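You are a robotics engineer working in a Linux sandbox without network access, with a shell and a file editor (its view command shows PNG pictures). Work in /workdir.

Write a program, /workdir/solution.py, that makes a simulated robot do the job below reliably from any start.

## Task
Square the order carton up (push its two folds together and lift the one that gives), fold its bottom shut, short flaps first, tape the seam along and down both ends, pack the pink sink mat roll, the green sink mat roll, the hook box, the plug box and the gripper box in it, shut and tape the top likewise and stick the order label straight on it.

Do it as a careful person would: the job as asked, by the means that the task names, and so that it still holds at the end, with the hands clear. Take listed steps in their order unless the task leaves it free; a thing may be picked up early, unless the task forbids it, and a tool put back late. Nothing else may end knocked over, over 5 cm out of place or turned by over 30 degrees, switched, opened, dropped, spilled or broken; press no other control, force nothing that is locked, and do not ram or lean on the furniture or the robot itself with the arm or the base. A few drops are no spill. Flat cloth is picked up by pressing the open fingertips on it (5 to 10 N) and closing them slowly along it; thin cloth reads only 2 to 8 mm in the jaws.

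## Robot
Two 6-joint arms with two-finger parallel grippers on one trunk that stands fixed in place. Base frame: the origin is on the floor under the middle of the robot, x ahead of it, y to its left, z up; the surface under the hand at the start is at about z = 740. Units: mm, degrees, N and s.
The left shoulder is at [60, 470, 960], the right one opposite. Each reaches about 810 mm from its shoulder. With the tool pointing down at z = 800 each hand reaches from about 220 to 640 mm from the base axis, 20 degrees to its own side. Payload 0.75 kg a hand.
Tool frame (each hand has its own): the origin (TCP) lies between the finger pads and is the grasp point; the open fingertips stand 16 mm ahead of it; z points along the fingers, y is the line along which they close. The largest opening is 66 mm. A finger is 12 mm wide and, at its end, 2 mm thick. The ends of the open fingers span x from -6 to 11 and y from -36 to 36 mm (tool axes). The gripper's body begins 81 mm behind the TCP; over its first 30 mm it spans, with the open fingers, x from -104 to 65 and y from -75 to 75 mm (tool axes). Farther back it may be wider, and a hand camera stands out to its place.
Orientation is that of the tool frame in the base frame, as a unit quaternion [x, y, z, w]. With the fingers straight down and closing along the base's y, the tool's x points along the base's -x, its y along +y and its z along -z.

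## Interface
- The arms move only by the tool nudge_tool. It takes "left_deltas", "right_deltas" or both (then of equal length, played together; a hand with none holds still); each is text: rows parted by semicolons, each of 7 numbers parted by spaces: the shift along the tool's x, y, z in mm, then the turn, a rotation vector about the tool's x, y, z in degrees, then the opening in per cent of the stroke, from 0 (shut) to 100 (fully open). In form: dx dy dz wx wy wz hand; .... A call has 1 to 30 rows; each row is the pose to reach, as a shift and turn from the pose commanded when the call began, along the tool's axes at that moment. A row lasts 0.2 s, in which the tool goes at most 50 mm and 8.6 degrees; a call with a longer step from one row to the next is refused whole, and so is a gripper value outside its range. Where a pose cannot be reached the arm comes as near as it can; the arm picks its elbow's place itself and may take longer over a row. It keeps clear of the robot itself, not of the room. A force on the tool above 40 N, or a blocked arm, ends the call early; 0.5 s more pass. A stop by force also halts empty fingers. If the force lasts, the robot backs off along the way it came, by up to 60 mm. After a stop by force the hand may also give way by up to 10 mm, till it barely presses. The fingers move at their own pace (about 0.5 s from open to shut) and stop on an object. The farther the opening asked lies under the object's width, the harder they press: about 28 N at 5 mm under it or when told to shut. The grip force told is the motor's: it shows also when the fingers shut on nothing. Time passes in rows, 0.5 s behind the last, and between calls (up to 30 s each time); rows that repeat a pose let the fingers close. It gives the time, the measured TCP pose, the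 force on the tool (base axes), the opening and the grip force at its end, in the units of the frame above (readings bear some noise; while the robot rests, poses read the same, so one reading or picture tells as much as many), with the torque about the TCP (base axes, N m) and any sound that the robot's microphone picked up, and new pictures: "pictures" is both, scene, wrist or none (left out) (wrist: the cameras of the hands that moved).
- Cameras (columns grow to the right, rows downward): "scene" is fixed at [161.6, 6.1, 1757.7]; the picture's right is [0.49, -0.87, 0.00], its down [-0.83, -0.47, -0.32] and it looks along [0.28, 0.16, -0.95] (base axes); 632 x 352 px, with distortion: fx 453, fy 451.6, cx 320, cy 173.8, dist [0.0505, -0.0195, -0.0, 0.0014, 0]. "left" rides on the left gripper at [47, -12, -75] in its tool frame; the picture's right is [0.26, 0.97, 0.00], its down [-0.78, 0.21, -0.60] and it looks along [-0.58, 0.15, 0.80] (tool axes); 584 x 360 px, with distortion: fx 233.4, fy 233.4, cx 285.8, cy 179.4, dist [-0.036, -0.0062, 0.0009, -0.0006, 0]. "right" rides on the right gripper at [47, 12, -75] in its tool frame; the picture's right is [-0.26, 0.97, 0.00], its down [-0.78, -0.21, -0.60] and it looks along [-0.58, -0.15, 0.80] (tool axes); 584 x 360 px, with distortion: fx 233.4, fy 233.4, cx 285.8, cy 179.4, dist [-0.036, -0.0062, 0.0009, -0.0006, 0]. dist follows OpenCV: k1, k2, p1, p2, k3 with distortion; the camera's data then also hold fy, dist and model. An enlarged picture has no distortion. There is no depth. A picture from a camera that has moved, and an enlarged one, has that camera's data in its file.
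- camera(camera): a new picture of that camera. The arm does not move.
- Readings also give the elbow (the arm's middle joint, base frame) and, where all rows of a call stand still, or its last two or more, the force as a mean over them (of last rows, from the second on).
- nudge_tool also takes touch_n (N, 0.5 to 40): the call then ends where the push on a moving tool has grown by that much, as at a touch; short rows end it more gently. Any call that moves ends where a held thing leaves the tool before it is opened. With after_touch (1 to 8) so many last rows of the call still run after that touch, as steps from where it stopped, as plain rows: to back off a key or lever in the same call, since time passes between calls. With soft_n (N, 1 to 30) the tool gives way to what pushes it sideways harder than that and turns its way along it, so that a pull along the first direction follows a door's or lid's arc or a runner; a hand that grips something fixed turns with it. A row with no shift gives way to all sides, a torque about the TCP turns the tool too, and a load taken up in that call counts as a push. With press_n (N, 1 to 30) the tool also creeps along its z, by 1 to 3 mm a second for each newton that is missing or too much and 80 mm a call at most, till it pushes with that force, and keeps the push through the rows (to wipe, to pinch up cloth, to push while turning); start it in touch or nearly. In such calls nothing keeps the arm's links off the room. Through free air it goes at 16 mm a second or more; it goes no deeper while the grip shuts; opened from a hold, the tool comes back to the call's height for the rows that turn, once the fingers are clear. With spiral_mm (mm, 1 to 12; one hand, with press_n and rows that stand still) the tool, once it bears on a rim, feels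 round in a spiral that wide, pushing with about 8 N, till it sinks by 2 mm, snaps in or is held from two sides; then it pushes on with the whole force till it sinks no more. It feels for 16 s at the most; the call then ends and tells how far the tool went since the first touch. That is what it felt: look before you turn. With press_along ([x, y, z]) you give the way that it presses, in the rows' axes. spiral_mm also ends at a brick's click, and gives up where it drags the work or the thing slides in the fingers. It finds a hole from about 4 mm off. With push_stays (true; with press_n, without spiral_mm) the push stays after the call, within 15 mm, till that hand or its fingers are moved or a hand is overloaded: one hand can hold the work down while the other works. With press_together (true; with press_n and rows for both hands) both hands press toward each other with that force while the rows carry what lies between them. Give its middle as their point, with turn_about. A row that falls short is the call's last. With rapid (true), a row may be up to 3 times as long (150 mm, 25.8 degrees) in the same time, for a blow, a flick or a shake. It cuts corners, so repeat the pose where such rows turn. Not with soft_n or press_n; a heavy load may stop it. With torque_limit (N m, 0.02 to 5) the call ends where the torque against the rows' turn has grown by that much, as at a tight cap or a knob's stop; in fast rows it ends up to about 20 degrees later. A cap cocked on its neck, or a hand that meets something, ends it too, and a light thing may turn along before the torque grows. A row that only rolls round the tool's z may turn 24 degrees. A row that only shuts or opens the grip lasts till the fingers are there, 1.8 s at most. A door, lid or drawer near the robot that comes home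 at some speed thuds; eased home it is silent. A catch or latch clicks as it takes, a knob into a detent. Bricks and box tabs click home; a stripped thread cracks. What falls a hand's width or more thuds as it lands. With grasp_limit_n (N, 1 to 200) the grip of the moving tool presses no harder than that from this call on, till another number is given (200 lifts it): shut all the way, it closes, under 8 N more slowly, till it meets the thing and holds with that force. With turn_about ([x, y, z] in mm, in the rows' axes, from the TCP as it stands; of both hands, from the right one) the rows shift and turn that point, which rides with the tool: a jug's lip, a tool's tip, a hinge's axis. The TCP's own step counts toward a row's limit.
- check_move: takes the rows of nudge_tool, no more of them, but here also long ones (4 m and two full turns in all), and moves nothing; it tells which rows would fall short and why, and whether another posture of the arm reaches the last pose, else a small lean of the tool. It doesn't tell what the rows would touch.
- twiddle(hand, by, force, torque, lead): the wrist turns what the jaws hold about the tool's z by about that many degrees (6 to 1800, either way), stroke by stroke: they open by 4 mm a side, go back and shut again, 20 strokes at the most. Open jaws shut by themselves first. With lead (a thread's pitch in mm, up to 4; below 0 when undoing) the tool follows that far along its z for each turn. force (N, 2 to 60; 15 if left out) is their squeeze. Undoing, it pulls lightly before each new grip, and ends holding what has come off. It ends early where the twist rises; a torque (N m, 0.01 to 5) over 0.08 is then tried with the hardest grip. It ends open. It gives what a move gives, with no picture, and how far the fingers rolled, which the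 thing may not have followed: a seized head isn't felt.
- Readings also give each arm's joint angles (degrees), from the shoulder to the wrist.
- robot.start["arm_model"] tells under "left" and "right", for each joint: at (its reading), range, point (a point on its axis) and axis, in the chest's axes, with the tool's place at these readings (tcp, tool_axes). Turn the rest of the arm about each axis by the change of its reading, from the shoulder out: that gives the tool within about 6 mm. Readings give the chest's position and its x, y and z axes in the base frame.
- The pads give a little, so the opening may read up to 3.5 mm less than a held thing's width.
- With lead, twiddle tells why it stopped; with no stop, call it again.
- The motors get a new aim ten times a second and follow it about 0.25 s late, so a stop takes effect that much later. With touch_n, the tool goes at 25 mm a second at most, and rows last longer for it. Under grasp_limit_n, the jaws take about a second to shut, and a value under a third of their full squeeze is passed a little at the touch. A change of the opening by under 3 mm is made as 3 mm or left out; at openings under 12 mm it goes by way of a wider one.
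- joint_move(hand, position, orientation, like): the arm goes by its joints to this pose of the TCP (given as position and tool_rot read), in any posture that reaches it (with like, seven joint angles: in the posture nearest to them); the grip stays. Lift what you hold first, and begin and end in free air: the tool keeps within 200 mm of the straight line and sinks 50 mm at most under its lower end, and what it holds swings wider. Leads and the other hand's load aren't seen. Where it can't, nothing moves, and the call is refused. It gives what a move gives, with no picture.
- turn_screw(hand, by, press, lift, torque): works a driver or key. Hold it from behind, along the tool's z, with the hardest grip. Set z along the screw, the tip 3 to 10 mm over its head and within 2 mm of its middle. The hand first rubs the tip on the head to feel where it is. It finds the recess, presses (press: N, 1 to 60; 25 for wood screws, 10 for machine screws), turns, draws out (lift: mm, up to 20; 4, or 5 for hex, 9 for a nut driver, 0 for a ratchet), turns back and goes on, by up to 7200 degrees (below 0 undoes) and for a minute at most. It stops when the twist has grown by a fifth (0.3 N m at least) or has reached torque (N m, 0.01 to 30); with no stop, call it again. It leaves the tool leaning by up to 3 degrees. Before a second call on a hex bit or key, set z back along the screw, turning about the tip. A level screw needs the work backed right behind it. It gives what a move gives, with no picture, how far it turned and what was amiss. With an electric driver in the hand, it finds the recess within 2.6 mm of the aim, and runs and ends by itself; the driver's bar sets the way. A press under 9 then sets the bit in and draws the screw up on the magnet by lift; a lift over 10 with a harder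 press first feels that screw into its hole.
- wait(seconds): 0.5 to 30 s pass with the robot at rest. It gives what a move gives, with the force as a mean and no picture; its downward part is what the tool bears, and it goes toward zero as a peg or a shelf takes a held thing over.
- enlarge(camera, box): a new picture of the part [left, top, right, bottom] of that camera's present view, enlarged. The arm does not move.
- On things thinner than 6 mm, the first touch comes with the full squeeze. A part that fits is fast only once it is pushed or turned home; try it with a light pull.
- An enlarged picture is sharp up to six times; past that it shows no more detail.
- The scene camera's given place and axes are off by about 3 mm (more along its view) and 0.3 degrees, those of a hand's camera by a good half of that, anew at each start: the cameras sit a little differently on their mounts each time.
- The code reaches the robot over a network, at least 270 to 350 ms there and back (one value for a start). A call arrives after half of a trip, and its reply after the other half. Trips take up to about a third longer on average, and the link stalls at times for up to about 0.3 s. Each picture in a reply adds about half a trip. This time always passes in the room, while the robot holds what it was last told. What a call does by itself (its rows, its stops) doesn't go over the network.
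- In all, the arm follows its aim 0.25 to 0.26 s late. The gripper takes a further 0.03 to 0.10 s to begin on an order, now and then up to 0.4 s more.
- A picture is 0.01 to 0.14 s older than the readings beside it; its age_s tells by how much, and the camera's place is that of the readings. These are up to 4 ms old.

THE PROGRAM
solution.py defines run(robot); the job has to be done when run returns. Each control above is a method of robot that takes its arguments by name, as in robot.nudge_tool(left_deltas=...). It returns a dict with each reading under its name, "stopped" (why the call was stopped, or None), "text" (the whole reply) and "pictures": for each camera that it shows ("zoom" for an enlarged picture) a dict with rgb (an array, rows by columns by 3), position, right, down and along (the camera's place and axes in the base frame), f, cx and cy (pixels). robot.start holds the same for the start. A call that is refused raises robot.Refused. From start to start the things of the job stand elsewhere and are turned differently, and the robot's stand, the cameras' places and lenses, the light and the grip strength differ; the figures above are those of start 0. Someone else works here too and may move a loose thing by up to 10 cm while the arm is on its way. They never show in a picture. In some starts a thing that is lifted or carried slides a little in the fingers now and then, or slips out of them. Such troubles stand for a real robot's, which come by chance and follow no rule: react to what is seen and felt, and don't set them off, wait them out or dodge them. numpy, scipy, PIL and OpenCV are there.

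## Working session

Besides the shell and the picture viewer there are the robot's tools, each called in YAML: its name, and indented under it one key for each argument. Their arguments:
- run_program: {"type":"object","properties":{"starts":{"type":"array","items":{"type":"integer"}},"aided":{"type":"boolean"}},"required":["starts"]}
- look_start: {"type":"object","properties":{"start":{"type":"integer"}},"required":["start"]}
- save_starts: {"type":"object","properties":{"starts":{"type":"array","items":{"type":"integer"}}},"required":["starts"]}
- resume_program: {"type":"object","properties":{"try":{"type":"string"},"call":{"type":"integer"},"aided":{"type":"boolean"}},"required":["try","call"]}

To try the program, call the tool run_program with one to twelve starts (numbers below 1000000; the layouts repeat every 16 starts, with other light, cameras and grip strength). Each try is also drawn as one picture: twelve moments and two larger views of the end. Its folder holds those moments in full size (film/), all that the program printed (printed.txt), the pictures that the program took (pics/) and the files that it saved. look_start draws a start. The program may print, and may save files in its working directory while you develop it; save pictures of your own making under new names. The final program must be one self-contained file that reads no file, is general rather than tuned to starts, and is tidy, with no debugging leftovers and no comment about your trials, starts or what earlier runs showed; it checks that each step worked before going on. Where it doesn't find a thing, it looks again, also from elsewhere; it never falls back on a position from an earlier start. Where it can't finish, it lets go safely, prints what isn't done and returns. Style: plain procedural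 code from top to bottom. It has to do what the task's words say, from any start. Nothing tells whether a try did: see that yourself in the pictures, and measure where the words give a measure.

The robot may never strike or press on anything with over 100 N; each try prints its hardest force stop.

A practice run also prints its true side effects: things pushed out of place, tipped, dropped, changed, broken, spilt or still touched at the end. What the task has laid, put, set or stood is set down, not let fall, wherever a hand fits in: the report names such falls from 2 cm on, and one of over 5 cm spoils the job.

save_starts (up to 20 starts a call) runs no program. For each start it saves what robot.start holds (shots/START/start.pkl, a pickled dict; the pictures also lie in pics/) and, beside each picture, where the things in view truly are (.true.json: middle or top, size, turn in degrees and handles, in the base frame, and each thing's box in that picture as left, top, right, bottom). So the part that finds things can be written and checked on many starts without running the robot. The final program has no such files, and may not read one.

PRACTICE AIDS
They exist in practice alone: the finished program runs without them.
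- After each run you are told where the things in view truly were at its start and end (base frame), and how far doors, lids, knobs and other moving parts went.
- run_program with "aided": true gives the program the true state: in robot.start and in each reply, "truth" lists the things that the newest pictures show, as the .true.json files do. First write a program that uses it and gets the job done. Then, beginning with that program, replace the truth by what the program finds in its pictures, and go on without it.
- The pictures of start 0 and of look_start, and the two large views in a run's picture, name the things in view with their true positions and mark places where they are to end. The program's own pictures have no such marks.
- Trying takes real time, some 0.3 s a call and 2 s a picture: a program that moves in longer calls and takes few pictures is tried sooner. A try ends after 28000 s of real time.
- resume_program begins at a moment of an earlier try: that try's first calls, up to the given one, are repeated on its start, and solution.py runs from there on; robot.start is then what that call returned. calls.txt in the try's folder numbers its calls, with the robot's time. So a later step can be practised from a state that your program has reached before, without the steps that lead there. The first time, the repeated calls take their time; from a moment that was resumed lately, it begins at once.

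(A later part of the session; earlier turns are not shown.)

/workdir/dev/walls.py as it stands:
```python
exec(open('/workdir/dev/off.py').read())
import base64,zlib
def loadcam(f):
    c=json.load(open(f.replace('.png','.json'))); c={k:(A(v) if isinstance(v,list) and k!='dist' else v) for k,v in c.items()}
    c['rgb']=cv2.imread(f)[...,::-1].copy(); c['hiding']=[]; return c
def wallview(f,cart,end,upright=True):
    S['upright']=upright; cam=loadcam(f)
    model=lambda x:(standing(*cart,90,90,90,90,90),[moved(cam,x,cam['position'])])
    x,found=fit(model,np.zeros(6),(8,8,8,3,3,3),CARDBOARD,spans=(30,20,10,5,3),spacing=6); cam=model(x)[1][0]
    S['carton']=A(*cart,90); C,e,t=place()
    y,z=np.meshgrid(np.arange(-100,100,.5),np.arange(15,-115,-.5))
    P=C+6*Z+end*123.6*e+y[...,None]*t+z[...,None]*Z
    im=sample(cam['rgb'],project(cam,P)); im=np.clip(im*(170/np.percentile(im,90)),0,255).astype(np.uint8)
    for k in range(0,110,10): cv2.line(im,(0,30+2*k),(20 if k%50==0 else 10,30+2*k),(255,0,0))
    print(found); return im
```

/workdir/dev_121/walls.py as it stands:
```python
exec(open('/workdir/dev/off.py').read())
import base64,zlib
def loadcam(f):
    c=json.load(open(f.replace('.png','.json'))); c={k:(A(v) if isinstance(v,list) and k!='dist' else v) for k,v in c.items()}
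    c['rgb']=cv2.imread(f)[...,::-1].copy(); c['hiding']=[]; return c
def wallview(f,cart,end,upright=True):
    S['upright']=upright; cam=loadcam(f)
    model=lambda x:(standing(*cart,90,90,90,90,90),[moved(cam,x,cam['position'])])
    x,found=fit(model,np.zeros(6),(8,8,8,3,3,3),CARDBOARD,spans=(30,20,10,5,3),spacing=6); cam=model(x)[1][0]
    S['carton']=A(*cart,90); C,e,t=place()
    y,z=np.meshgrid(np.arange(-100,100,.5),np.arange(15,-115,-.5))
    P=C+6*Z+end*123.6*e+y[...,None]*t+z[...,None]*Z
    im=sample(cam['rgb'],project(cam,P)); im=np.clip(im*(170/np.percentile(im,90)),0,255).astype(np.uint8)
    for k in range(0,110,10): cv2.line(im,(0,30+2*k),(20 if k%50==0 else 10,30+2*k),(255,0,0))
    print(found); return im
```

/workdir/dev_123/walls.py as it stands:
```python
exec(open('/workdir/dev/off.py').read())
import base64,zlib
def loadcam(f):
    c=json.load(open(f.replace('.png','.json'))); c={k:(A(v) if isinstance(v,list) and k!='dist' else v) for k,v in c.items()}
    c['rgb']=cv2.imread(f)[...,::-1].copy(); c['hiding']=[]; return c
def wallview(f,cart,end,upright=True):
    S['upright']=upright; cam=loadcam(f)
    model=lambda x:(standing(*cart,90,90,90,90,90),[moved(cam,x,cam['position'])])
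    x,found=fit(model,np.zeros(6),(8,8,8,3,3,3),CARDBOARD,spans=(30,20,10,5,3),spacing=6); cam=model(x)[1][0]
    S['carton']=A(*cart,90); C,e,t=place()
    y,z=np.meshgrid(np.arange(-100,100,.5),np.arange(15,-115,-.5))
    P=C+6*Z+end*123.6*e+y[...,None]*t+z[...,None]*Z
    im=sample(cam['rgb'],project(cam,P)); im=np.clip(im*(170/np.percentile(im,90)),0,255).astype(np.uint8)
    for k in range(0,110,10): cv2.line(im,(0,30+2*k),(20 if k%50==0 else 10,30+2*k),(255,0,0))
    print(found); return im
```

run_program:
  starts: [152,153,154,155,156,157,158,159,160,161,162,163]
  aided: false

```text
start 152: the program ran to its end; ended at 4087 s after 1893 calls; force stops 0; side effects: none; picture: runs/123_start152/film.png
truly, at the start (base frame, mm): sink mat roll middle [447.0, 309.0, 760.0], turned 1.0 degrees; order carton inside top [395.0, 120.0, 828.0], turned -90.0 degrees; sink mat roll middle [457.0, 407.0, 760.0], turned 16.0 degrees; hook box middle [345.0, -230.0, 757.0], turned 0.0 degrees; plug box middle [440.0, -230.0, 757.0], turned 0.0 degrees; gripper box middle [530.0, -230.0, 755.0], turned 0.0 degrees; order label middle [620.0, 330.0, 815.0], turned -90.0 degrees; order carton left bottom flap middle [350.0, 155.0, 749.0], turned to 0.0 degrees (shut 90.0, open 0.0); order carton left wall middle [440.0, 155.0, 749.0], turned to 2.0 degrees (shut 90.0, open 0.0); order carton front bottom flap middle [346.0, 120.0, 742.0], turned to 0.0 degrees (shut 90.0, open 0.0); order carton back bottom flap middle [346.0, -50.0, 752.0], turned to 0.0 degrees (shut 90.0, open 0.0); order carton left top flap middle [530.0, 155.0, 749.0], turned to 0.0 degrees (shut 90.0, open 0.0); order carton back wall middle [440.0, -50.0, 752.0], turned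 to 178.0 degrees (shut 90.0, open 0.0); label feeder middle [646.0, 330.0, 777.0], turned -90.0 degrees; order carton back top flap middle [534.0, -50.0, 752.0], turned to 0.0 degrees (shut 90.0, open 0.0); stock tape roll middle [430.0, 530.0, 764.0], turned -90.0 degrees
truly, at the end (base frame, mm): order carton middle [400.0, 86.0, 792.0], turned 2.0 degrees; order label middle [404.0, 41.0, 845.0], turned -88.0 degrees; door lever middle [139.0, 672.0, 1021.0], turned to -0.0 degrees (shut 0.0, open 40.0); stock tape roll middle [430.0, 530.0, 764.0], turned -90.0 degrees
truly, parts that move: order carton left bottom flap turns from 90 (shut) to 0 (open) degrees: 0 at the start, 0 to 123.5 on the way, 89.7 at the end; order carton left wall turns from 90 (shut) to 0 (open) degrees: 2 at the start, 2 to 135 on the way, 89.6 at the end; order carton front bottom flap turns from 90 (shut) to 0 (open) degrees: 0 at the start, -105.6 to 90.3 on the way, 90 at the end; order carton back bottom flap turns from 90 (shut) to 0 (open) degrees: 0 at the start, -106.4 to 90.3 on the way, 90 at the end; order carton left top flap turns from 90 (shut) to 0 (open) degrees: 0 at the start, 0 to 124.1 on the way, 90 at the end; order carton back wall turns from 90 (shut) to 0 (open) degrees: 178 at the start, 45 to 178 on the way, 90.4 at the end; order carton back top flap turns from 90 (shut) to 0 (open) degrees: 0 at the start, -106.6 to 90.3 on the way, 90.1 at the end; door lever turns from 0 (shut) to 40 (open) degrees: -0 at the start, -0 to -0 on the way, -0 at the end
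Done: find the carton.
Done: square the carton up.
Done: stand it bottom up.
Done: shut and tape the bottom.
Done: turn the carton over.
Done: pack the goods.
Done: shut and tape the top.
Done: stick the label on.

start 153: the program ran to its end; ended at 1826 s after 947 calls; force stops 0; side effects: none; picture: runs/123_start153/film.png
truly, at the start (base frame, mm): order carton middle [440.0, 120.0, 742.0], turned -90.0 degrees; sink mat roll middle [410.0, 310.0, 760.0], turned 0.0 degrees; order carton inside top [395.0, 120.0, 828.0], turned -90.0 degrees; sink mat roll middle [410.0, 385.0, 760.0], turned 0.0 degrees; hook box middle [323.0, -220.0, 757.0], turned -175.0 degrees; plug box middle [440.0, -230.0, 757.0], turned 0.0 degrees; gripper box middle [530.0, -230.0, 755.0], turned 0.0 degrees; order label middle [620.0, 330.0, 815.0], turned -90.0 degrees; stock tape roll middle [430.0, 530.0, 764.0], turned -90.0 degrees; order carton back bottom flap middle [346.0, -50.0, 752.0], turned to 0.0 degrees (shut 90.0, open 0.0); label feeder middle [646.0, 330.0, 777.0], turned -90.0 degrees; order carton left wall middle [440.0, 155.0, 749.0], turned to 2.0 degrees (shut 90.0, open 0.0); order carton back wall middle [440.0, -50.0, 752.0], turned to 178.0 degrees (shut 90.0, open 0.0); order carton left top flap middle [530.0, 155.0, 749.0], turned to 0.0 degrees (shut 90.0, open 0.0); order carton left bottom flap middle [350.0, 155.0, 749.0], turned to 0.0 degrees (shut 90.0, open 0.0); order carton front bottom flap middle [346.0, 120.0, 742.0], turned to 0.0 degrees (shut 90.0, open 0.0)
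truly, at the end (base frame, mm): order carton middle [406.0, 78.0, 792.0], turned 1.0 degrees; order label middle [410.0, 32.0, 845.0], turned -89.0 degrees; stock tape roll middle [430.0, 530.0, 764.0], turned -90.0 degrees; red tape gun middle [456.0, -357.0, 769.0], turned 1.0 degrees
truly, parts that move: order carton back bottom flap turns from 90 (shut) to 0 (open) degrees: 0 at the start, -109.1 to 90.3 on the way, 90 at the end; order carton left wall turns from 90 (shut) to 0 (open) degrees: 2 at the start, 2 to 135 on the way, 89.7 at the end; order carton back wall turns from 90 (shut) to 0 (open) degrees: 178 at the start, 45 to 178 on the way, 90.3 at the end; order carton left top flap turns from 90 (shut) to 0 (open) degrees: 0 at the start, 0 to 125.3 on the way, 89.9 at the end; order carton left bottom flap turns from 90 (shut) to 0 (open) degrees: 0 at the start, 0 to 127.1 on the way, 89.7 at the end; order carton front bottom flap turns from 90 (shut) to 0 (open) degrees: 0 at the start, -105.5 to 90.3 on the way, 90 at the end; order carton front top flap turns from 90 (shut) to 0 (open) degrees: 0 at the start, -110 to 90.3 on the way, 90.2 at the end; order carton back top flap turns from 90 (shut) to 0 (open) degrees: 0 at the start, -106.2 to 90.3 on the way, 90.1 at the end
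Done: find the carton.
Done: square the carton up.
Done: stand it bottom up.
Done: shut and tape the bottom.
Done: turn the carton over.
Done: pack the goods.
Done: shut and tape the top.
Done: stick the label on.

start 154: the program ran to its end; ended at 2104 s after 1165 calls; force stops 0; side effects: none; picture: runs/123_start154/film.png
truly, at the start (base frame, mm): sink mat roll middle [448.0, 290.0, 760.0], turned -10.0 degrees; order carton inside top [393.0, 97.0, 828.0], turned -94.0 degrees; sink mat roll middle [460.0, 385.0, 760.0], turned 14.0 degrees; hook box middle [350.0, -243.0, 757.0], turned -4.0 degrees; plug box middle [451.0, -240.0, 757.0], turned -7.0 degrees; gripper box middle [529.0, -228.0, 755.0], turned 0.0 degrees; order label middle [641.0, 360.0, 815.0], turned -96.0 degrees; order carton back bottom flap middle [330.0, -69.0, 752.0], turned to 0.0 degrees (shut 90.0, open 0.0); order carton back wall middle [424.0, -76.0, 752.0], turned to 178.0 degrees (shut 90.0, open 0.0); order carton left bottom flap middle [350.0, 135.0, 749.0], turned to 0.0 degrees (shut 90.0, open 0.0); order carton left wall middle [440.0, 128.0, 749.0], turned to 2.0 degrees (shut 90.0, open 0.0); order carton front bottom flap middle [344.0, 101.0, 742.0], turned to 0.0 degrees (shut 90.0, open 0.0); order carton back top flap middle [517.0, -84.0, 752.0], turned to 0.0 degrees (shut 90.0, open 0.0); order carton left top flap middle [530.0, 121.0, 749.0], turned to 0.0 degrees (shut 90.0, open 0.0); order carton front top flap middle [531.0, 86.0, 742.0], turned to 0.0 degrees (shut 90.0, open 0.0); stock tape roll middle [430.0, 530.0, 764.0], turned -90.0 degrees
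truly, at the end (base frame, mm): order carton middle [397.0, 82.0, 792.0], turned 1.0 degrees; order label middle [401.0, 36.0, 845.0], turned -89.0 degrees; door lever middle [139.0, 672.0, 1021.0], turned to -0.0 degrees (shut 0.0, open 40.0); stock tape roll middle [430.0, 530.0, 764.0], turned -90.0 degrees
truly, parts that move: order carton back bottom flap turns from 90 (shut) to 0 (open) degrees: 0 at the start, -105.7 to 90.3 on the way, 90 at the end; order carton back wall turns from 90 (shut) to 0 (open) degrees: 178 at the start, 45 to 178 on the way, 90.2 at the end; order carton left bottom flap turns from 90 (shut) to 0 (open) degrees: 0 at the start, 0 to 125.9 on the way, 89.7 at the end; order carton left wall turns from 90 (shut) to 0 (open) degrees: 2 at the start, 2 to 135 on the way, 89.8 at the end; order carton front bottom flap turns from 90 (shut) to 0 (open) degrees: 0 at the start, -105.4 to 90.3 on the way, 90 at the end; order carton back top flap turns from 90 (shut) to 0 (open) degrees: 0 at the start, -107.8 to 90.3 on the way, 90.1 at the end; order carton left top flap turns from 90 (shut) to 0 (open) degrees: 0 at the start, 0 to 123.2 on the way, 89.9 at the end; order carton front top flap turns from 90 (shut) to 0 (open) degrees: 0 at the start, -106.9 to 90.3 on the way, 90.2 at the end
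Done: find the carton.
Done: square the carton up.
Done: stand it bottom up.
Done: shut and tape the bottom.
Done: turn the carton over.
Done: pack the goods.
Done: shut and tape the top.
Done: stick the label on.

start 155: the program ran to its end; ended at 1736 s after 961 calls; force stops 0; side effects: none; picture: runs/123_start155/film.png
truly, at the start (base frame, mm): sink mat roll middle [519.0, 307.0, 760.0], turned -176.0 degrees; order carton inside top [412.0, 128.0, 828.0], turned -99.0 degrees; sink mat roll middle [452.0, 393.0, 760.0], turned -2.0 degrees; hook box middle [375.0, -235.0, 757.0], turned -18.0 degrees; plug box middle [500.0, -243.0, 757.0], turned 11.0 degrees; gripper box middle [581.0, -220.0, 755.0], turned -1.0 degrees; order label middle [717.0, 344.0, 815.0], turned -72.0 degrees; order carton back bottom flap middle [337.0, -33.0, 752.0], turned to 0.0 degrees (shut 90.0, open 0.0); order carton back wall middle [430.0, -47.0, 752.0], turned to 178.0 degrees (shut 90.0, open 0.0); order carton back top flap middle [522.0, -62.0, 752.0], turned to 0.0 degrees (shut 90.0, open 0.0); order carton left bottom flap middle [373.0, 169.0, 749.0], turned to 0.0 degrees (shut 90.0, open 0.0); order carton front bottom flap middle [363.0, 135.0, 742.0], turned to 0.0 degrees (shut 90.0, open 0.0); order carton left wall middle [462.0, 155.0, 749.0], turned to 2.0 degrees (shut 90.0, open 0.0); order carton left top flap middle [550.0, 141.0, 749.0], turned to 0.0 degrees (shut 90.0, open 0.0); order carton front top flap middle [549.0, 106.0, 742.0], turned to 0.0 degrees (shut 90.0, open 0.0); red tape gun middle [536.0, -372.0, 769.0], turned 5.0 degrees
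truly, at the end (base frame, mm): order carton middle [405.0, 92.0, 792.0], turned 0.0 degrees; order label middle [408.0, 46.0, 845.0], turned -90.0 degrees; door lever middle [189.0, 672.0, 1021.0], turned to -0.0 degrees (shut 0.0, open 40.0); door middle [-100.0, 672.0, 999.0], turned to 0.0 degrees (shut 0.0, open 100.0); stock tape roll middle [480.0, 530.0, 764.0], turned -90.0 degrees
truly, parts that move: order carton back bottom flap turns from 90 (shut) to 0 (open) degrees: 0 at the start, -108.3 to 90.3 on the way, 90 at the end; order carton back wall turns from 90 (shut) to 0 (open) degrees: 178 at the start, 45 to 178 on the way, 90.2 at the end; order carton back top flap turns from 90 (shut) to 0 (open) degrees: 0 at the start, -106.7 to 90.3 on the way, 90.1 at the end; order carton left bottom flap turns from 90 (shut) to 0 (open) degrees: 0 at the start, 0 to 124.8 on the way, 89.7 at the end; order carton front bottom flap turns from 90 (shut) to 0 (open) degrees: 0 at the start, -108.3 to 90.3 on the way, 90 at the end; order carton left wall turns from 90 (shut) to 0 (open) degrees: 2 at the start, 2 to 135 on the way, 89.8 at the end; order carton left top flap turns from 90 (shut) to 0 (open) degrees: 0 at the start, 0 to 125.7 on the way, 90 at the end; order carton front top flap turns from 90 (shut) to 0 (open) degrees: 0 at the start, -109.9 to 90.3 on the way, 90.3 at the end
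Done: find the carton.
Done: square the carton up.
Done: stand it bottom up.
Done: shut and tape the bottom.
Done: turn the carton over.
Done: pack the goods.
Done: shut and tape the top.
Done: stick the label on.

start 156: the program ran to its end; ended at 1821 s after 960 calls; force stops 0; side effects: none; picture: runs/123_start156/film.png
truly, at the start (base frame, mm): order carton middle [440.0, 120.0, 742.0], turned -90.0 degrees; sink mat roll middle [410.0, 310.0, 760.0], turned 0.0 degrees; order carton inside top [395.0, 120.0, 828.0], turned -90.0 degrees; sink mat roll middle [410.0, 385.0, 760.0], turned 0.0 degrees; hook box middle [345.0, -230.0, 757.0], turned 0.0 degrees; plug box middle [440.0, -230.0, 757.0], turned 0.0 degrees; gripper box middle [530.0, -230.0, 755.0], turned 0.0 degrees; order label middle [620.0, 330.0, 815.0], turned -90.0 degrees; order carton left wall middle [440.0, 155.0, 749.0], turned to 2.0 degrees (shut 90.0, open 0.0); order carton left top flap middle [530.0, 155.0, 749.0], turned to 0.0 degrees (shut 90.0, open 0.0); order carton left bottom flap middle [350.0, 155.0, 749.0], turned to 0.0 degrees (shut 90.0, open 0.0); label feeder middle [646.0, 330.0, 777.0], turned -90.0 degrees; order carton back bottom flap middle [346.0, -50.0, 752.0], turned to 0.0 degrees (shut 90.0, open 0.0); order carton front top flap middle [534.0, 120.0, 742.0], turned to 0.0 degrees (shut 90.0, open 0.0); order carton front bottom flap middle [346.0, 120.0, 742.0], turned to 0.0 degrees (shut 90.0, open 0.0); order carton back wall middle [440.0, -50.0, 752.0], turned to 178.0 degrees (shut 90.0, open 0.0)
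truly, at the end (base frame, mm): order carton middle [401.0, 80.0, 792.0], turned 1.0 degrees; order label middle [405.0, 38.0, 845.0], turned -88.0 degrees; door lever middle [139.0, 672.0, 1021.0], turned to -0.0 degrees (shut 0.0, open 40.0); stock tape roll middle [430.0, 530.0, 764.0], turned -90.0 degrees; red tape gun middle [454.0, -354.0, 769.0], turned 5.0 degrees
truly, parts that move: order carton left wall turns from 90 (shut) to 0 (open) degrees: 2 at the start, 2 to 135 on the way, 89 at the end; order carton left top flap turns from 90 (shut) to 0 (open) degrees: 0 at the start, 0 to 123.8 on the way, 90 at the end; order carton left bottom flap turns from 90 (shut) to 0 (open) degrees: 0 at the start, 0 to 123.8 on the way, 89.7 at the end; order carton back bottom flap turns from 90 (shut) to 0 (open) degrees: 0 at the start, -105.7 to 90.3 on the way, 90 at the end; order carton front top flap turns from 90 (shut) to 0 (open) degrees: 0 at the start, -105.7 to 90.3 on the way, 90.2 at the end; order carton front bottom flap turns from 90 (shut) to 0 (open) degrees: 0 at the start, -105.4 to 90.3 on the way, 90 at the end; order carton back wall turns from 90 (shut) to 0 (open) degrees: 178 at the start, 45 to 178 on the way, 91 at the end; door lever turns from 0 (shut) to 40 (open) degrees: -0 at the start, -0 to -0 on the way, -0 at the end
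Done: find the carton.
Done: square the carton up.
Done: stand it bottom up.
Done: shut and tape the bottom.
Done: turn the carton over.
Done: pack the goods.
Done: shut and tape the top.
Done: stick the label on.

start 157: the program ran to its end; ended at 1773 s after 931 calls; force stops 0; side effects: none; picture: runs/123_start157/film.png
truly, at the start (base frame, mm): sink mat roll middle [410.0, 310.0, 760.0], turned 0.0 degrees; order carton inside top [395.0, 120.0, 828.0], turned -90.0 degrees; sink mat roll middle [410.0, 385.0, 760.0], turned 0.0 degrees; hook box middle [345.0, -230.0, 757.0], turned 0.0 degrees; plug box middle [440.0, -230.0, 757.0], turned 0.0 degrees; gripper box middle [530.0, -230.0, 755.0], turned 0.0 degrees; order label middle [620.0, 330.0, 815.0], turned -90.0 degrees; order carton back bottom flap middle [346.0, -50.0, 752.0], turned to 0.0 degrees (shut 90.0, open 0.0); order carton back wall middle [440.0, -50.0, 752.0], turned to 178.0 degrees (shut 90.0, open 0.0); order carton back top flap middle [534.0, -50.0, 752.0], turned to 0.0 degrees (shut 90.0, open 0.0); order carton front bottom flap middle [346.0, 120.0, 742.0], turned to 0.0 degrees (shut 90.0, open 0.0); order carton left bottom flap middle [350.0, 155.0, 749.0], turned to 0.0 degrees (shut 90.0, open 0.0); order carton left wall middle [440.0, 155.0, 749.0], turned to 2.0 degrees (shut 90.0, open 0.0); order carton front top flap middle [534.0, 120.0, 742.0], turned to 0.0 degrees (shut 90.0, open 0.0); order carton left top flap middle [530.0, 155.0, 749.0], turned to 0.0 degrees (shut 90.0, open 0.0); stock tape roll middle [430.0, 530.0, 764.0], turned -90.0 degrees
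truly, at the end (base frame, mm): order carton middle [396.0, 79.0, 792.0], turned 1.0 degrees; order label middle [398.0, 37.0, 845.0], turned -89.0 degrees; door lever middle [139.0, 672.0, 1021.0], turned to -0.0 degrees (shut 0.0, open 40.0); stock tape roll middle [430.0, 530.0, 764.0], turned -90.0 degrees; red tape gun middle [465.0, -357.0, 769.0], turned 2.0 degrees
truly, parts that move: order carton back bottom flap turns from 90 (shut) to 0 (open) degrees: 0 at the start, -105.6 to 90.3 on the way, 90 at the end; order carton back wall turns from 90 (shut) to 0 (open) degrees: 178 at the start, 45 to 178 on the way, 90.1 at the end; order carton back top flap turns from 90 (shut) to 0 (open) degrees: 0 at the start, -108.9 to 90.3 on the way, 90.2 at the end; order carton front bottom flap turns from 90 (shut) to 0 (open) degrees: 0 at the start, -106.1 to 90.3 on the way, 90 at the end; order carton left bottom flap turns from 90 (shut) to 0 (open) degrees: 0 at the start, 0 to 127.8 on the way, 89.7 at the end; order carton left wall turns from 90 (shut) to 0 (open) degrees: 2 at the start, 2 to 135 on the way, 89.9 at the end; order carton front top flap turns from 90 (shut) to 0 (open) degrees: 0 at the start, -108.8 to 90.3 on the way, 90.2 at the end; order carton left top flap turns from 90 (shut) to 0 (open) degrees: 0 at the start, 0 to 123.9 on the way, 90 at the end
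Done: find the carton.
Done: square the carton up.
Done: stand it bottom up.
Done: shut and tape the bottom.
Done: turn the carton over.
Done: pack the goods.
Done: shut and tape the top.
Done: stick the label on.

start 158: the program ran to its end; ended at 1809 s after 988 calls; force stops 0; side effects: none; picture: runs/123_start158/film.png
truly, at the start (base frame, mm): sink mat roll middle [410.0, 310.0, 760.0], turned 0.0 degrees; order carton inside top [395.0, 120.0, 828.0], turned -90.0 degrees; sink mat roll middle [410.0, 385.0, 760.0], turned 0.0 degrees; hook box middle [345.0, -230.0, 757.0], turned 0.0 degrees; plug box middle [440.0, -230.0, 757.0], turned 0.0 degrees; gripper box middle [530.0, -230.0, 755.0], turned 0.0 degrees; order label middle [620.0, 330.0, 815.0], turned -90.0 degrees; order carton back bottom flap middle [346.0, -50.0, 752.0], turned to 0.0 degrees (shut 90.0, open 0.0); order carton back wall middle [440.0, -50.0, 752.0], turned to 178.0 degrees (shut 90.0, open 0.0); order carton back top flap middle [534.0, -50.0, 752.0], turned to 0.0 degrees (shut 90.0, open 0.0); order carton left bottom flap middle [350.0, 155.0, 749.0], turned to 0.0 degrees (shut 90.0, open 0.0); order carton left wall middle [440.0, 155.0, 749.0], turned to 2.0 degrees (shut 90.0, open 0.0); order carton front bottom flap middle [346.0, 120.0, 742.0], turned to 0.0 degrees (shut 90.0, open 0.0); order carton left top flap middle [530.0, 155.0, 749.0], turned to 0.0 degrees (shut 90.0, open 0.0); order carton front top flap middle [534.0, 120.0, 742.0], turned to 0.0 degrees (shut 90.0, open 0.0); label feeder middle [646.0, 330.0, 777.0], turned -90.0 degrees
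truly, at the end (base frame, mm): order carton middle [399.0, 80.0, 792.0], turned 1.0 degrees; order label middle [400.0, 35.0, 845.0], turned -89.0 degrees; door lever middle [139.0, 672.0, 1021.0], turned to -0.0 degrees (shut 0.0, open 40.0); stock tape roll middle [430.0, 530.0, 764.0], turned -90.0 degrees; red tape gun middle [462.0, -347.0, 769.0], turned 3.0 degrees
truly, parts that move: order carton back bottom flap turns from 90 (shut) to 0 (open) degrees: 0 at the start, -107.7 to 90.3 on the way, 90 at the end; order carton back wall turns from 90 (shut) to 0 (open) degrees: 178 at the start, 45 to 178 on the way, 90.6 at the end; order carton back top flap turns from 90 (shut) to 0 (open) degrees: 0 at the start, -107.1 to 90.3 on the way, 90.2 at the end; order carton left bottom flap turns from 90 (shut) to 0 (open) degrees: 0 at the start, 0 to 127.1 on the way, 89.7 at the end; order carton left wall turns from 90 (shut) to 0 (open) degrees: 2 at the start, 2 to 135 on the way, 89.4 at the end; order carton front bottom flap turns from 90 (shut) to 0 (open) degrees: 0 at the start, -105.9 to 90.3 on the way, 90 at the end; order carton left top flap turns from 90 (shut) to 0 (open) degrees: 0 at the start, 0 to 124.5 on the way, 89.9 at the end; order carton front top flap turns from 90 (shut) to 0 (open) degrees: 0 at the start, -107.5 to 90.3 on the way, 90.2 at the end
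Done: find the carton.
Done: square the carton up.
Done: stand it bottom up.
Done: shut and tape the bottom.
Done: turn the carton over.
Done: pack the goods.
Done: shut and tape the top.
Done: stick the label on.

start 159: the program ran to its end; ended at 2285 s after 1302 calls; force stops 0; side effects: none; picture: runs/123_start159/film.png
truly, at the start (base frame, mm): sink mat roll middle [410.0, 310.0, 760.0], turned 0.0 degrees; order carton inside top [395.0, 120.0, 828.0], turned -90.0 degrees; sink mat roll middle [410.0, 385.0, 760.0], turned 0.0 degrees; hook box middle [345.0, -230.0, 757.0], turned 0.0 degrees; plug box middle [440.0, -230.0, 757.0], turned 0.0 degrees; gripper box middle [530.0, -230.0, 755.0], turned 0.0 degrees; order label middle [620.0, 330.0, 815.0], turned -90.0 degrees; order carton left bottom flap middle [350.0, 155.0, 749.0], turned to 0.0 degrees (shut 90.0, open 0.0); order carton back bottom flap middle [346.0, -50.0, 752.0], turned to 0.0 degrees (shut 90.0, open 0.0); order carton front bottom flap middle [346.0, 120.0, 742.0], turned to 0.0 degrees (shut 90.0, open 0.0); order carton left wall middle [440.0, 155.0, 749.0], turned to 2.0 degrees (shut 90.0, open 0.0); order carton back wall middle [440.0, -50.0, 752.0], turned to 178.0 degrees (shut 90.0, open 0.0); order carton left top flap middle [530.0, 155.0, 749.0], turned to 0.0 degrees (shut 90.0, open 0.0); order carton front top flap middle [534.0, 120.0, 742.0], turned to 0.0 degrees (shut 90.0, open 0.0); order carton back top flap middle [534.0, -50.0, 752.0], turned to 0.0 degrees (shut 90.0, open 0.0)
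truly, at the end (base frame, mm): order carton middle [402.0, 77.0, 792.0], turned 0.0 degrees; order label middle [405.0, 29.0, 845.0], turned -90.0 degrees; door lever middle [139.0, 672.0, 1021.0], turned to -0.0 degrees (shut 0.0, open 40.0); stock tape roll middle [430.0, 530.0, 764.0], turned -90.0 degrees; red tape gun middle [452.0, -353.0, 769.0], turned 6.0 degrees
truly, parts that move: order carton left bottom flap turns from 90 (shut) to 0 (open) degrees: 0 at the start, 0 to 124.1 on the way, 89.7 at the end; order carton back bottom flap turns from 90 (shut) to 0 (open) degrees: 0 at the start, -108.5 to 90.3 on the way, 90 at the end; order carton front bottom flap turns from 90 (shut) to 0 (open) degrees: 0 at the start, -105.8 to 90.3 on the way, 90 at the end; order carton left wall turns from 90 (shut) to 0 (open) degrees: 2 at the start, 2 to 135 on the way, 89.2 at the end; order carton back wall turns from 90 (shut) to 0 (open) degrees: 178 at the start, 45 to 178 on the way, 90.8 at the end; order carton left top flap turns from 90 (shut) to 0 (open) degrees: 0 at the start, 0 to 124.4 on the way, 90 at the end; order carton front top flap turns from 90 (shut) to 0 (open) degrees: 0 at the start, -108.6 to 90.3 on the way, 90.2 at the end; order carton back top flap turns from 90 (shut) to 0 (open) degrees: 0 at the start, -106.8 to 90.3 on the way, 90.2 at the end
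Done: find the carton.
Done: square the carton up.
Done: stand it bottom up.
Done: shut and tape the bottom.
Done: turn the carton over.
Done: pack the goods.
Done: shut and tape the top.
Done: stick the label on.

start 160: the program ran to its end; ended at 1855 s after 972 calls; force stops 0; side effects: none; picture: runs/123_start160/film.png
truly, at the start (base frame, mm): order carton middle [440.0, 120.0, 742.0], turned -90.0 degrees; sink mat roll middle [434.0, 317.0, 760.0], turned -169.0 degrees; order carton inside top [395.0, 120.0, 828.0], turned -90.0 degrees; sink mat roll middle [459.0, 409.0, 760.0], turned 176.0 degrees; hook box middle [349.0, -274.0, 757.0], turned 10.0 degrees; plug box middle [463.0, -256.0, 757.0], turned -83.0 degrees; gripper box middle [543.0, -245.0, 755.0], turned 88.0 degrees; order label middle [657.0, 324.0, 815.0], turned -77.0 degrees; order carton back bottom flap middle [346.0, -50.0, 752.0], turned to 0.0 degrees (shut 90.0, open 0.0); order carton back wall middle [440.0, -50.0, 752.0], turned to 178.0 degrees (shut 90.0, open 0.0); order carton left wall middle [440.0, 155.0, 749.0], turned to 2.0 degrees (shut 90.0, open 0.0); order carton left bottom flap middle [350.0, 155.0, 749.0], turned to 0.0 degrees (shut 90.0, open 0.0); order carton left top flap middle [530.0, 155.0, 749.0], turned to 0.0 degrees (shut 90.0, open 0.0); order carton back top flap middle [534.0, -50.0, 752.0], turned to 0.0 degrees (shut 90.0, open 0.0); order carton front bottom flap middle [346.0, 120.0, 742.0], turned to 0.0 degrees (shut 90.0, open 0.0); stock tape roll middle [430.0, 530.0, 764.0], turned -90.0 degrees
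truly, at the end (base frame, mm): order carton middle [408.0, 76.0, 792.0], turned 1.0 degrees; order label middle [410.0, 34.0, 845.0], turned -89.0 degrees; red tape gun middle [459.0, -392.0, 769.0], turned 1.0 degrees
truly, parts that move: order carton back bottom flap turns from 90 (shut) to 0 (open) degrees: 0 at the start, -107.7 to 90.3 on the way, 90 at the end; order carton back wall turns from 90 (shut) to 0 (open) degrees: 178 at the start, 45 to 178 on the way, 90.3 at the end; order carton left wall turns from 90 (shut) to 0 (open) degrees: 2 at the start, 2 to 135 on the way, 89.7 at the end; order carton left bottom flap turns from 90 (shut) to 0 (open) degrees: 0 at the start, 0 to 125 on the way, 89.7 at the end; order carton left top flap turns from 90 (shut) to 0 (open) degrees: 0 at the start, 0 to 124.5 on the way, 89.9 at the end; order carton back top flap turns from 90 (shut) to 0 (open) degrees: 0 at the start, -104.2 to 90.3 on the way, 90.1 at the end; order carton front bottom flap turns from 90 (shut) to 0 (open) degrees: 0 at the start, -103.8 to 90.3 on the way, 90 at the end; door turns from 0 (shut) to 100 (open) degrees: 0 at the start, 0 to 0 on the way, 0 at the end
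Done: find the carton.
Done: square the carton up.
Done: stand it bottom up.
Done: shut and tape the bottom.
Done: turn the carton over.
Done: pack the goods.
Done: shut and tape the top.
Done: stick the label on.

start 161: the program ran to its end; ended at 2028 s after 1007 calls; force stops 0; side effects: none; picture: runs/123_start161/film.png
truly, at the start (base frame, mm): sink mat roll middle [464.0, 300.0, 760.0], turned -169.0 degrees; order carton inside top [351.0, 92.0, 828.0], turned -93.0 degrees; sink mat roll middle [426.0, 419.0, 760.0], turned 2.0 degrees; hook box middle [350.0, -241.0, 757.0], turned -23.0 degrees; plug box middle [447.0, -239.0, 757.0], turned -1.0 degrees; gripper box middle [533.0, -231.0, 755.0], turned 5.0 degrees; order label middle [645.0, 316.0, 815.0], turned -77.0 degrees; order carton left wall middle [397.0, 125.0, 749.0], turned to 2.0 degrees (shut 90.0, open 0.0); order carton left bottom flap middle [308.0, 129.0, 749.0], turned to 0.0 degrees (shut 90.0, open 0.0); order carton back bottom flap middle [294.0, -75.0, 752.0], turned to 0.0 degrees (shut 90.0, open 0.0); order carton right bottom flap middle [297.0, -111.0, 745.0], turned to -0.0 degrees (shut 90.0, open 0.0); order carton front bottom flap middle [302.0, 94.0, 742.0], turned to 0.0 degrees (shut 90.0, open 0.0); order carton left top flap middle [487.0, 121.0, 749.0], turned to 0.0 degrees (shut 90.0, open 0.0); order carton back wall middle [388.0, -80.0, 752.0], turned to 178.0 degrees (shut 90.0, open 0.0); order carton right wall middle [387.0, -115.0, 745.0], turned to 2.0 degrees (shut 90.0, open 0.0); order carton front top flap middle [490.0, 86.0, 742.0], turned to 0.0 degrees (shut 90.0, open 0.0)
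truly, at the end (base frame, mm): order carton middle [397.0, 79.0, 792.0], turned 2.0 degrees; order label middle [402.0, 36.0, 845.0], turned -88.0 degrees; door lever middle [139.0, 672.0, 1021.0], turned to -0.0 degrees (shut 0.0, open 40.0); stock tape roll middle [430.0, 530.0, 764.0], turned -90.0 degrees
truly, parts that move: order carton left wall turns from 90 (shut) to 0 (open) degrees: 2 at the start, 2 to 135 on the way, 89.4 at the end; order carton left bottom flap turns from 90 (shut) to 0 (open) degrees: 0 at the start, 0 to 124.9 on the way, 89.7 at the end; order carton back bottom flap turns from 90 (shut) to 0 (open) degrees: 0 at the start, -103.8 to 90.3 on the way, 90 at the end; order carton right bottom flap turns from 90 (shut) to 0 (open) degrees: -0 at the start, -0.5 to 125.6 on the way, 89.7 at the end; order carton front bottom flap turns from 90 (shut) to 0 (open) degrees: 0 at the start, -105 to 90.3 on the way, 90 at the end; order carton left top flap turns from 90 (shut) to 0 (open) degrees: 0 at the start, 0 to 121.6 on the way, 89.9 at the end; order carton back wall turns from 90 (shut) to 0 (open) degrees: 178 at the start, 45 to 178 on the way, 90.6 at the end; order carton right wall turns from 90 (shut) to 0 (open) degrees: 2 at the start, 2 to 135 on the way, 89.4 at the end
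Done: find the carton.
Done: square the carton up.
Done: stand it bottom up.
Done: shut and tape the bottom.
Done: turn the carton over.
Done: pack the goods.
Done: shut and tape the top.
Done: stick the label on.

start 162: the program ran to its end; ended at 1945 s after 1010 calls; force stops 0; side effects: none; picture: runs/123_start162/film.png
truly, at the start (base frame, mm): order carton middle [440.0, 120.0, 742.0], turned -90.0 degrees; sink mat roll middle [400.0, 328.0, 760.0], turned 179.0 degrees; order carton inside top [395.0, 120.0, 828.0], turned -90.0 degrees; sink mat roll middle [410.0, 385.0, 760.0], turned 0.0 degrees; hook box middle [345.0, -230.0, 757.0], turned 0.0 degrees; plug box middle [440.0, -230.0, 757.0], turned 0.0 degrees; gripper box middle [518.0, -221.0, 755.0], turned 173.0 degrees; order label middle [620.0, 330.0, 815.0], turned -90.0 degrees; order carton back bottom flap middle [346.0, -50.0, 752.0], turned to 0.0 degrees (shut 90.0, open 0.0); order carton back wall middle [440.0, -50.0, 752.0], turned to 178.0 degrees (shut 90.0, open 0.0); order carton left wall middle [440.0, 155.0, 749.0], turned to 2.0 degrees (shut 90.0, open 0.0); order carton left bottom flap middle [350.0, 155.0, 749.0], turned to 0.0 degrees (shut 90.0, open 0.0); order carton back top flap middle [534.0, -50.0, 752.0], turned to 0.0 degrees (shut 90.0, open 0.0); order carton left top flap middle [530.0, 155.0, 749.0], turned to 0.0 degrees (shut 90.0, open 0.0); order carton front bottom flap middle [346.0, 120.0, 742.0], turned to 0.0 degrees (shut 90.0, open 0.0); label feeder middle [646.0, 330.0, 777.0], turned -90.0 degrees
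truly, at the end (base frame, mm): order carton middle [396.0, 74.0, 792.0], turned 1.0 degrees; order label middle [398.0, 32.0, 845.0], turned -88.0 degrees; door lever middle [139.0, 672.0, 1021.0], turned to -0.0 degrees (shut 0.0, open 40.0); stock tape roll middle [430.0, 530.0, 764.0], turned -90.0 degrees; red tape gun middle [457.0, -356.0, 769.0], turned 3.0 degrees
truly, parts that move: order carton back bottom flap turns from 90 (shut) to 0 (open) degrees: 0 at the start, -108.6 to 90.3 on the way, 90 at the end; order carton back wall turns from 90 (shut) to 0 (open) degrees: 178 at the start, 45 to 178 on the way, 90.2 at the end; order carton left wall turns from 90 (shut) to 0 (open) degrees: 2 at the start, 2 to 135 on the way, 89.8 at the end; order carton left bottom flap turns from 90 (shut) to 0 (open) degrees: 0 at the start, 0 to 125.4 on the way, 89.7 at the end; order carton back top flap turns from 90 (shut) to 0 (open) degrees: 0 at the start, -107.6 to 90.3 on the way, 90.2 at the end; order carton left top flap turns from 90 (shut) to 0 (open) degrees: 0 at the start, 0 to 124.9 on the way, 89.9 at the end; order carton front bottom flap turns from 90 (shut) to 0 (open) degrees: 0 at the start, -107.7 to 90.3 on the way, 90 at the end; door lever turns from 0 (shut) to 40 (open) degrees: -0 at the start, -0 to -0 on the way, -0 at the end
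Done: find the carton.
Done: square the carton up.
Done: stand it bottom up.
Done: shut and tape the bottom.
Done: turn the carton over.
Done: pack the goods.
Done: shut and tape the top.
Done: stick the label on.

start 163: the program ran to its end; ended at 200 s after 85 calls; force stops 0; side effects: none; picture: runs/123_start163/film.png
truly, at the start (base frame, mm): order carton middle [440.0, 120.0, 742.0], turned -90.0 degrees; sink mat roll middle [410.0, 310.0, 760.0], turned 0.0 degrees; order carton inside top [395.0, 120.0, 828.0], turned -90.0 degrees; sink mat roll middle [410.0, 385.0, 760.0], turned 0.0 degrees; hook box middle [295.0, -224.0, 757.0], turned 79.0 degrees; plug box middle [440.0, -230.0, 757.0], turned 0.0 degrees; gripper box middle [561.0, -235.0, 755.0], turned -12.0 degrees; order label middle [620.0, 330.0, 815.0], turned -90.0 degrees; order carton left wall middle [440.0, 155.0, 749.0], turned to 2.0 degrees (shut 90.0, open 0.0); order carton left top flap middle [530.0, 155.0, 749.0], turned to 0.0 degrees (shut 90.0, open 0.0); order carton left bottom flap middle [350.0, 155.0, 749.0], turned to 0.0 degrees (shut 90.0, open 0.0); label feeder middle [646.0, 330.0, 777.0], turned -90.0 degrees; order carton front top flap middle [534.0, 120.0, 742.0], turned to 0.0 degrees (shut 90.0, open 0.0); order carton front bottom flap middle [346.0, 120.0, 742.0], turned to 0.0 degrees (shut 90.0, open 0.0); stock tape roll middle [430.0, 530.0, 764.0], turned -90.0 degrees; order carton back bottom flap middle [346.0, -50.0, 752.0], turned to 0.0 degrees (shut 90.0, open 0.0)
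truly, at the end (base frame, mm): order carton middle [435.0, 57.0, 742.0], turned -91.0 degrees; sink mat roll middle [410.0, 310.0, 760.0], turned 0.0 degrees; order carton inside top [390.0, 58.0, 828.0], turned -91.0 degrees; sink mat roll middle [410.0, 385.0, 760.0], turned 0.0 degrees; hook box middle [295.0, -224.0, 757.0], turned 79.0 degrees; plug box middle [440.0, -230.0, 757.0], turned 0.0 degrees; gripper box middle [561.0, -235.0, 755.0], turned -12.0 degrees; order label middle [620.0, 330.0, 815.0], turned -90.0 degrees; stock tape roll middle [430.0, 530.0, 764.0], turned -90.0 degrees; order carton left bottom flap middle [347.0, 140.0, 819.0], turned to 0.0 degrees (shut 90.0, open 0.0); red tape gun middle [458.0, -358.0, 769.0], turned 5.0 degrees
truly, parts that move: order carton left wall turns from 90 (shut) to 0 (open) degrees: 2 at the start, 2 to 119.9 on the way, 61.2 at the end; order carton left top flap turns from 90 (shut) to 0 (open) degrees: 0 at the start, 0 to 0 on the way, 0 at the end; order carton left bottom flap turns from 90 (shut) to 0 (open) degrees: 0 at the start, 0 to 0 on the way, 0 at the end; order carton front top flap turns from 90 (shut) to 0 (open) degrees: 0 at the start, 0 to 0 on the way, 0 at the end; order carton front bottom flap turns from 90 (shut) to 0 (open) degrees: 0 at the start, 0 to 0 on the way, 0 at the end; order carton back bottom flap turns from 90 (shut) to 0 (open) degrees: 0 at the start, 0 to 0.1 on the way, 0.1 at the end; order carton back wall turns from 90 (shut) to 0 (open) degrees: 178 at the start, 60.1 to 178 on the way, 118.8 at the end; order carton back top flap turns from 90 (shut) to 0 (open) degrees: 0 at the start, 0 to 0.1 on the way, 0.1 at the end
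Done: find the carton.
Stopped, as the carton does not stay open. Not done: square the carton up; stand it bottom up; shut and tape the bottom; turn the carton over; pack the goods; shut and tape the top; stick the label on.
```

```bash
cd /workdir; python3 /tmp/ends.py 123 152 153 154 155 156 157 158 159 160 161 162 163; python3 /tmp/walls.py 123 153 154 155 156 157 158 159 160 161 162 | tr '\n' ';'; python3 /tmp/walls.py 123 152 152 | head -1;  python3 /tmp/walls.py 123 153 154 155 156 157 158 159 160 161 162 >/dev/null; sed -n '/^def lay_out/,/^def stand_up/p' dev/open_up.py
```

```text
153 4;154 6;155 4;156 4;157 4;158 4;159 6;160 4;161 4;162 4;152 10
def lay_out():
    """Slide the flat carton to where both folds are free for the fingers."""
    cam, sides = view('scene'), {1: [300], -1: [-240]}
    for name in list(THINGS)[:5]:
        for place in candidates(name, cam)[:1]:
            solids = shape(name, *place)
            for x, y, _ in placed(solids, *edge_points(solids, 10)[:2]):
                if abs(x - 445) < 140:
                    sides[np.sign(place[1])].append(y)
    goal = A(445, (min(sides[1]) + max(sides[-1])) / 2, 0)
    T('lay out', f1(goal), i0([min(sides[1]), max(sides[-1])]))

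    def fingers(place, z):
        return {h: [tip(A(*place[:2], z) + turn(Z, place[2]) @ (side * 125 * Y), turn(X, -10 * side) @ DOWN, 0)]
                for h, side in SIDE.items()}

    for _ in range(3):
        place = measure(lying, S['carton'], (30, 30, 8, 0.1))[:3]
        if (abs(place - goal) < (15, 8, 3)).all():
            return
        move(step=45, **{h: swing(h, w[0]) for h, w in fingers(place, TABLE + 120).items()})
        move(**fingers(place, TABLE + 30))
        for h in HANDS:
            bear(h, 5 * Z)
        move(step=8, give=0, **fingers(place, TABLE + 10))
        for way in (goal, goal):
            move(step=8, give=12, free=Z, **fingers(way, TABLE + 10))
            T('slide')
        for h in HANDS:
            bear(h)
        move(**{h: [(pose(h)[0] + 40 * Z, at(h)[1])] for h in HANDS}, give=0)
        S['carton'][:3] = goal
        park(*HANDS)


def corner(hand):
    """The edge of the fingertips on the camera's side."""
    p, R = pose(hand)
    return p + R @ A(9, 0, 16)


def at_fold(hand, y, z, lean):
    """The open fingers along a fold of the lying carton, their inner edge at y from its first middle."""
    M = turn(Z, S['carton'][2])
    R = M @ turn(X, -SIDE[hand] * lean) @ frame(-Z, -SIDE[hand] * Y)
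    return tip(A(*S['carton'][:2], TABLE + z) + y * M[:, 1] - 9 * R[:, 0], R, 100)


def squeeze(angle, newtons, rise, give=0, shift=0):
    """Hold the two folds where they are when the walls meet at this angle; gives their distance."""
    fold = (LENGTH + WIDTH) / 2 - shift
    high = np.interp(angle, (50, 95), (0, 28))
    left = at_fold('left', fold + BOARD * sin(angle) - high / np.tan(np.radians(max(angle, 90))), 4 + high,
                   np.interp(angle, (45, 95), (12, 36)))
    right = at_fold('right', fold - LENGTH - WIDTH * cos(angle) - 2 * sin(angle),
                    rise + WIDTH * (sin(angle) - sin(FLAT)), np.interp(angle, (40, 100, 125), (20, 5, 15)))
    way = unit(left[0] - right[0])
    bear('left', newtons * way + 2 * Z * (angle < 50))
    bear('right', -newtons * way)
    move(step=6, hold=1, give=give, left=[left], right=[right])
    return norm(corner('left') - corner('right'))


def start_fold(rise):
    """Push the flat carton's folds together and lift the right one; tells whether the walls part."""
    def both(out, z, lean):
        return {h: [at_fold(h, SIDE[h] * ((LENGTH + WIDTH) / 2 + out[k]), z, lean[k])] for k, h in enumerate(HANDS)}

    move(step=45, **{h: swing(h, w[0]) for h, w in both((-20, -20), 130, (-10, -10)).items()})
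    move(**both((-20, -20), 24, (-15, -15)), fix=1)
    move(step=6, **both((24, 36), 24, (-15, -15)))
    move(step=10, **both((7, 7), 24, (12, 20)), fix=1)
    for h in HANDS:
        bear(h, 3 * Z)
    move(step=8, hold=1, give=0, **both((7, 7), 2, (12, 20)))
    floor = {h: corner(h)[2] - TABLE for h in HANDS}
    T('floor', f1(list(floor.values())), pic=True)
    if max(floor.values()) < 9:
        bear('right')
        go('right', at_fold('right', -(LENGTH + WIDTH) / 2 - 3, floor['right'] + rise, 20), step=5, fix=2)
        for newtons in (5, 12):
            span = squeeze(FLAT, newtons, floor['right'] + rise)
            T('touch', round(span, 1), round(corner('right')[2] - TABLE - floor['right'], 1))
        for angle, newtons in ((9, 13), (10, 15), (22, 15)):
            closer = span - squeeze(angle, newtons, floor['right'] + rise)
            T('lift', angle, round(closer, 1))
            if closer > 20:
                break
        if 4 < closer < 20:
            return True
        squeeze(FLAT, 6, floor['right'] + rise + 3)
    for h in HANDS:
        bear(h)
    move(give=0, **{h: [(pose(h)[0] + A(0, 8 * SIDE[h], 4), at(h)[1]), (pose(h)[0] + 60 * Z, at(h)[1])] for h in HANDS})
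    park(*HANDS)
    return False


def square_up():
    """Open the carton and bend it past square, so that it stays open."""
    for rise in (3.5, 5, 2, 4, 3):
        lay_out()
        if start_fold(rise):
            break
    else:
        raise Trouble('the carton did not open')
    ck('p')
    for angle in (32, 44, 56, 68, 80, 90, 100):
        shift = min(WIDTH * (1 - cos(angle)), S['carton'][1] + 93)
        span = squeeze(angle, np.interp(angle, (30, 60), (13, 8)), 6, give=10, shift=shift)
        if span < 280:
            break
        T('open', angle, round(span), round(np.sqrt(LENGTH ** 2 + WIDTH ** 2 + 2 * LENGTH * WIDTH * cos(angle))), pic=angle in (56, 80, 100))
    fold = (LENGTH + WIDTH) / 2 - shift

    def on_wall(angle, off=0):
        return at_fold('right', fold - LENGTH - WIDTH * cos(angle) - 3 - off, WIDTH * sin(angle),
                       np.interp(angle, (100, 125), (5, 15)))

    bear('left')
    bear('right', A(0, -3, 9))
    move(step=8, give=0, left=[at_fold('left', fold + 30, 32, 36), at_fold('left', fold + 85, 75, 36)],
         right=[on_wall(106), on_wall(112)])
    T('alone', pic=True)
    go('left', at_fold('left', fold + 175, 150, 36))
    for angle in (120, 128, 135):
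        go('right', on_wall(angle), step=8, give=8)
        T('bend', angle, pic=angle == 135)
    bear('right')
    go('right', *[on_wall(angle, 3) for angle in range(128, 70, -8)], step=6, give=0)
    T('eased', pic=True)
    go('right', up(on_wall(80, 30), 70))
    park(*HANDS)
    x, y, yaw, _ = S['carton']
    shear = measure(lying, A(*(A(x, y, 0) + turn(Z, yaw) @ Y * (fold - LENGTH / 2))[:2], yaw, 90), (15, 30, 5, 20))[3]
    require(abs(shear - 90) < 25, 'the carton does not stay open')


def holds_board(hand):
    return 0.8 < width(hand) < 9


def stand_up():
```

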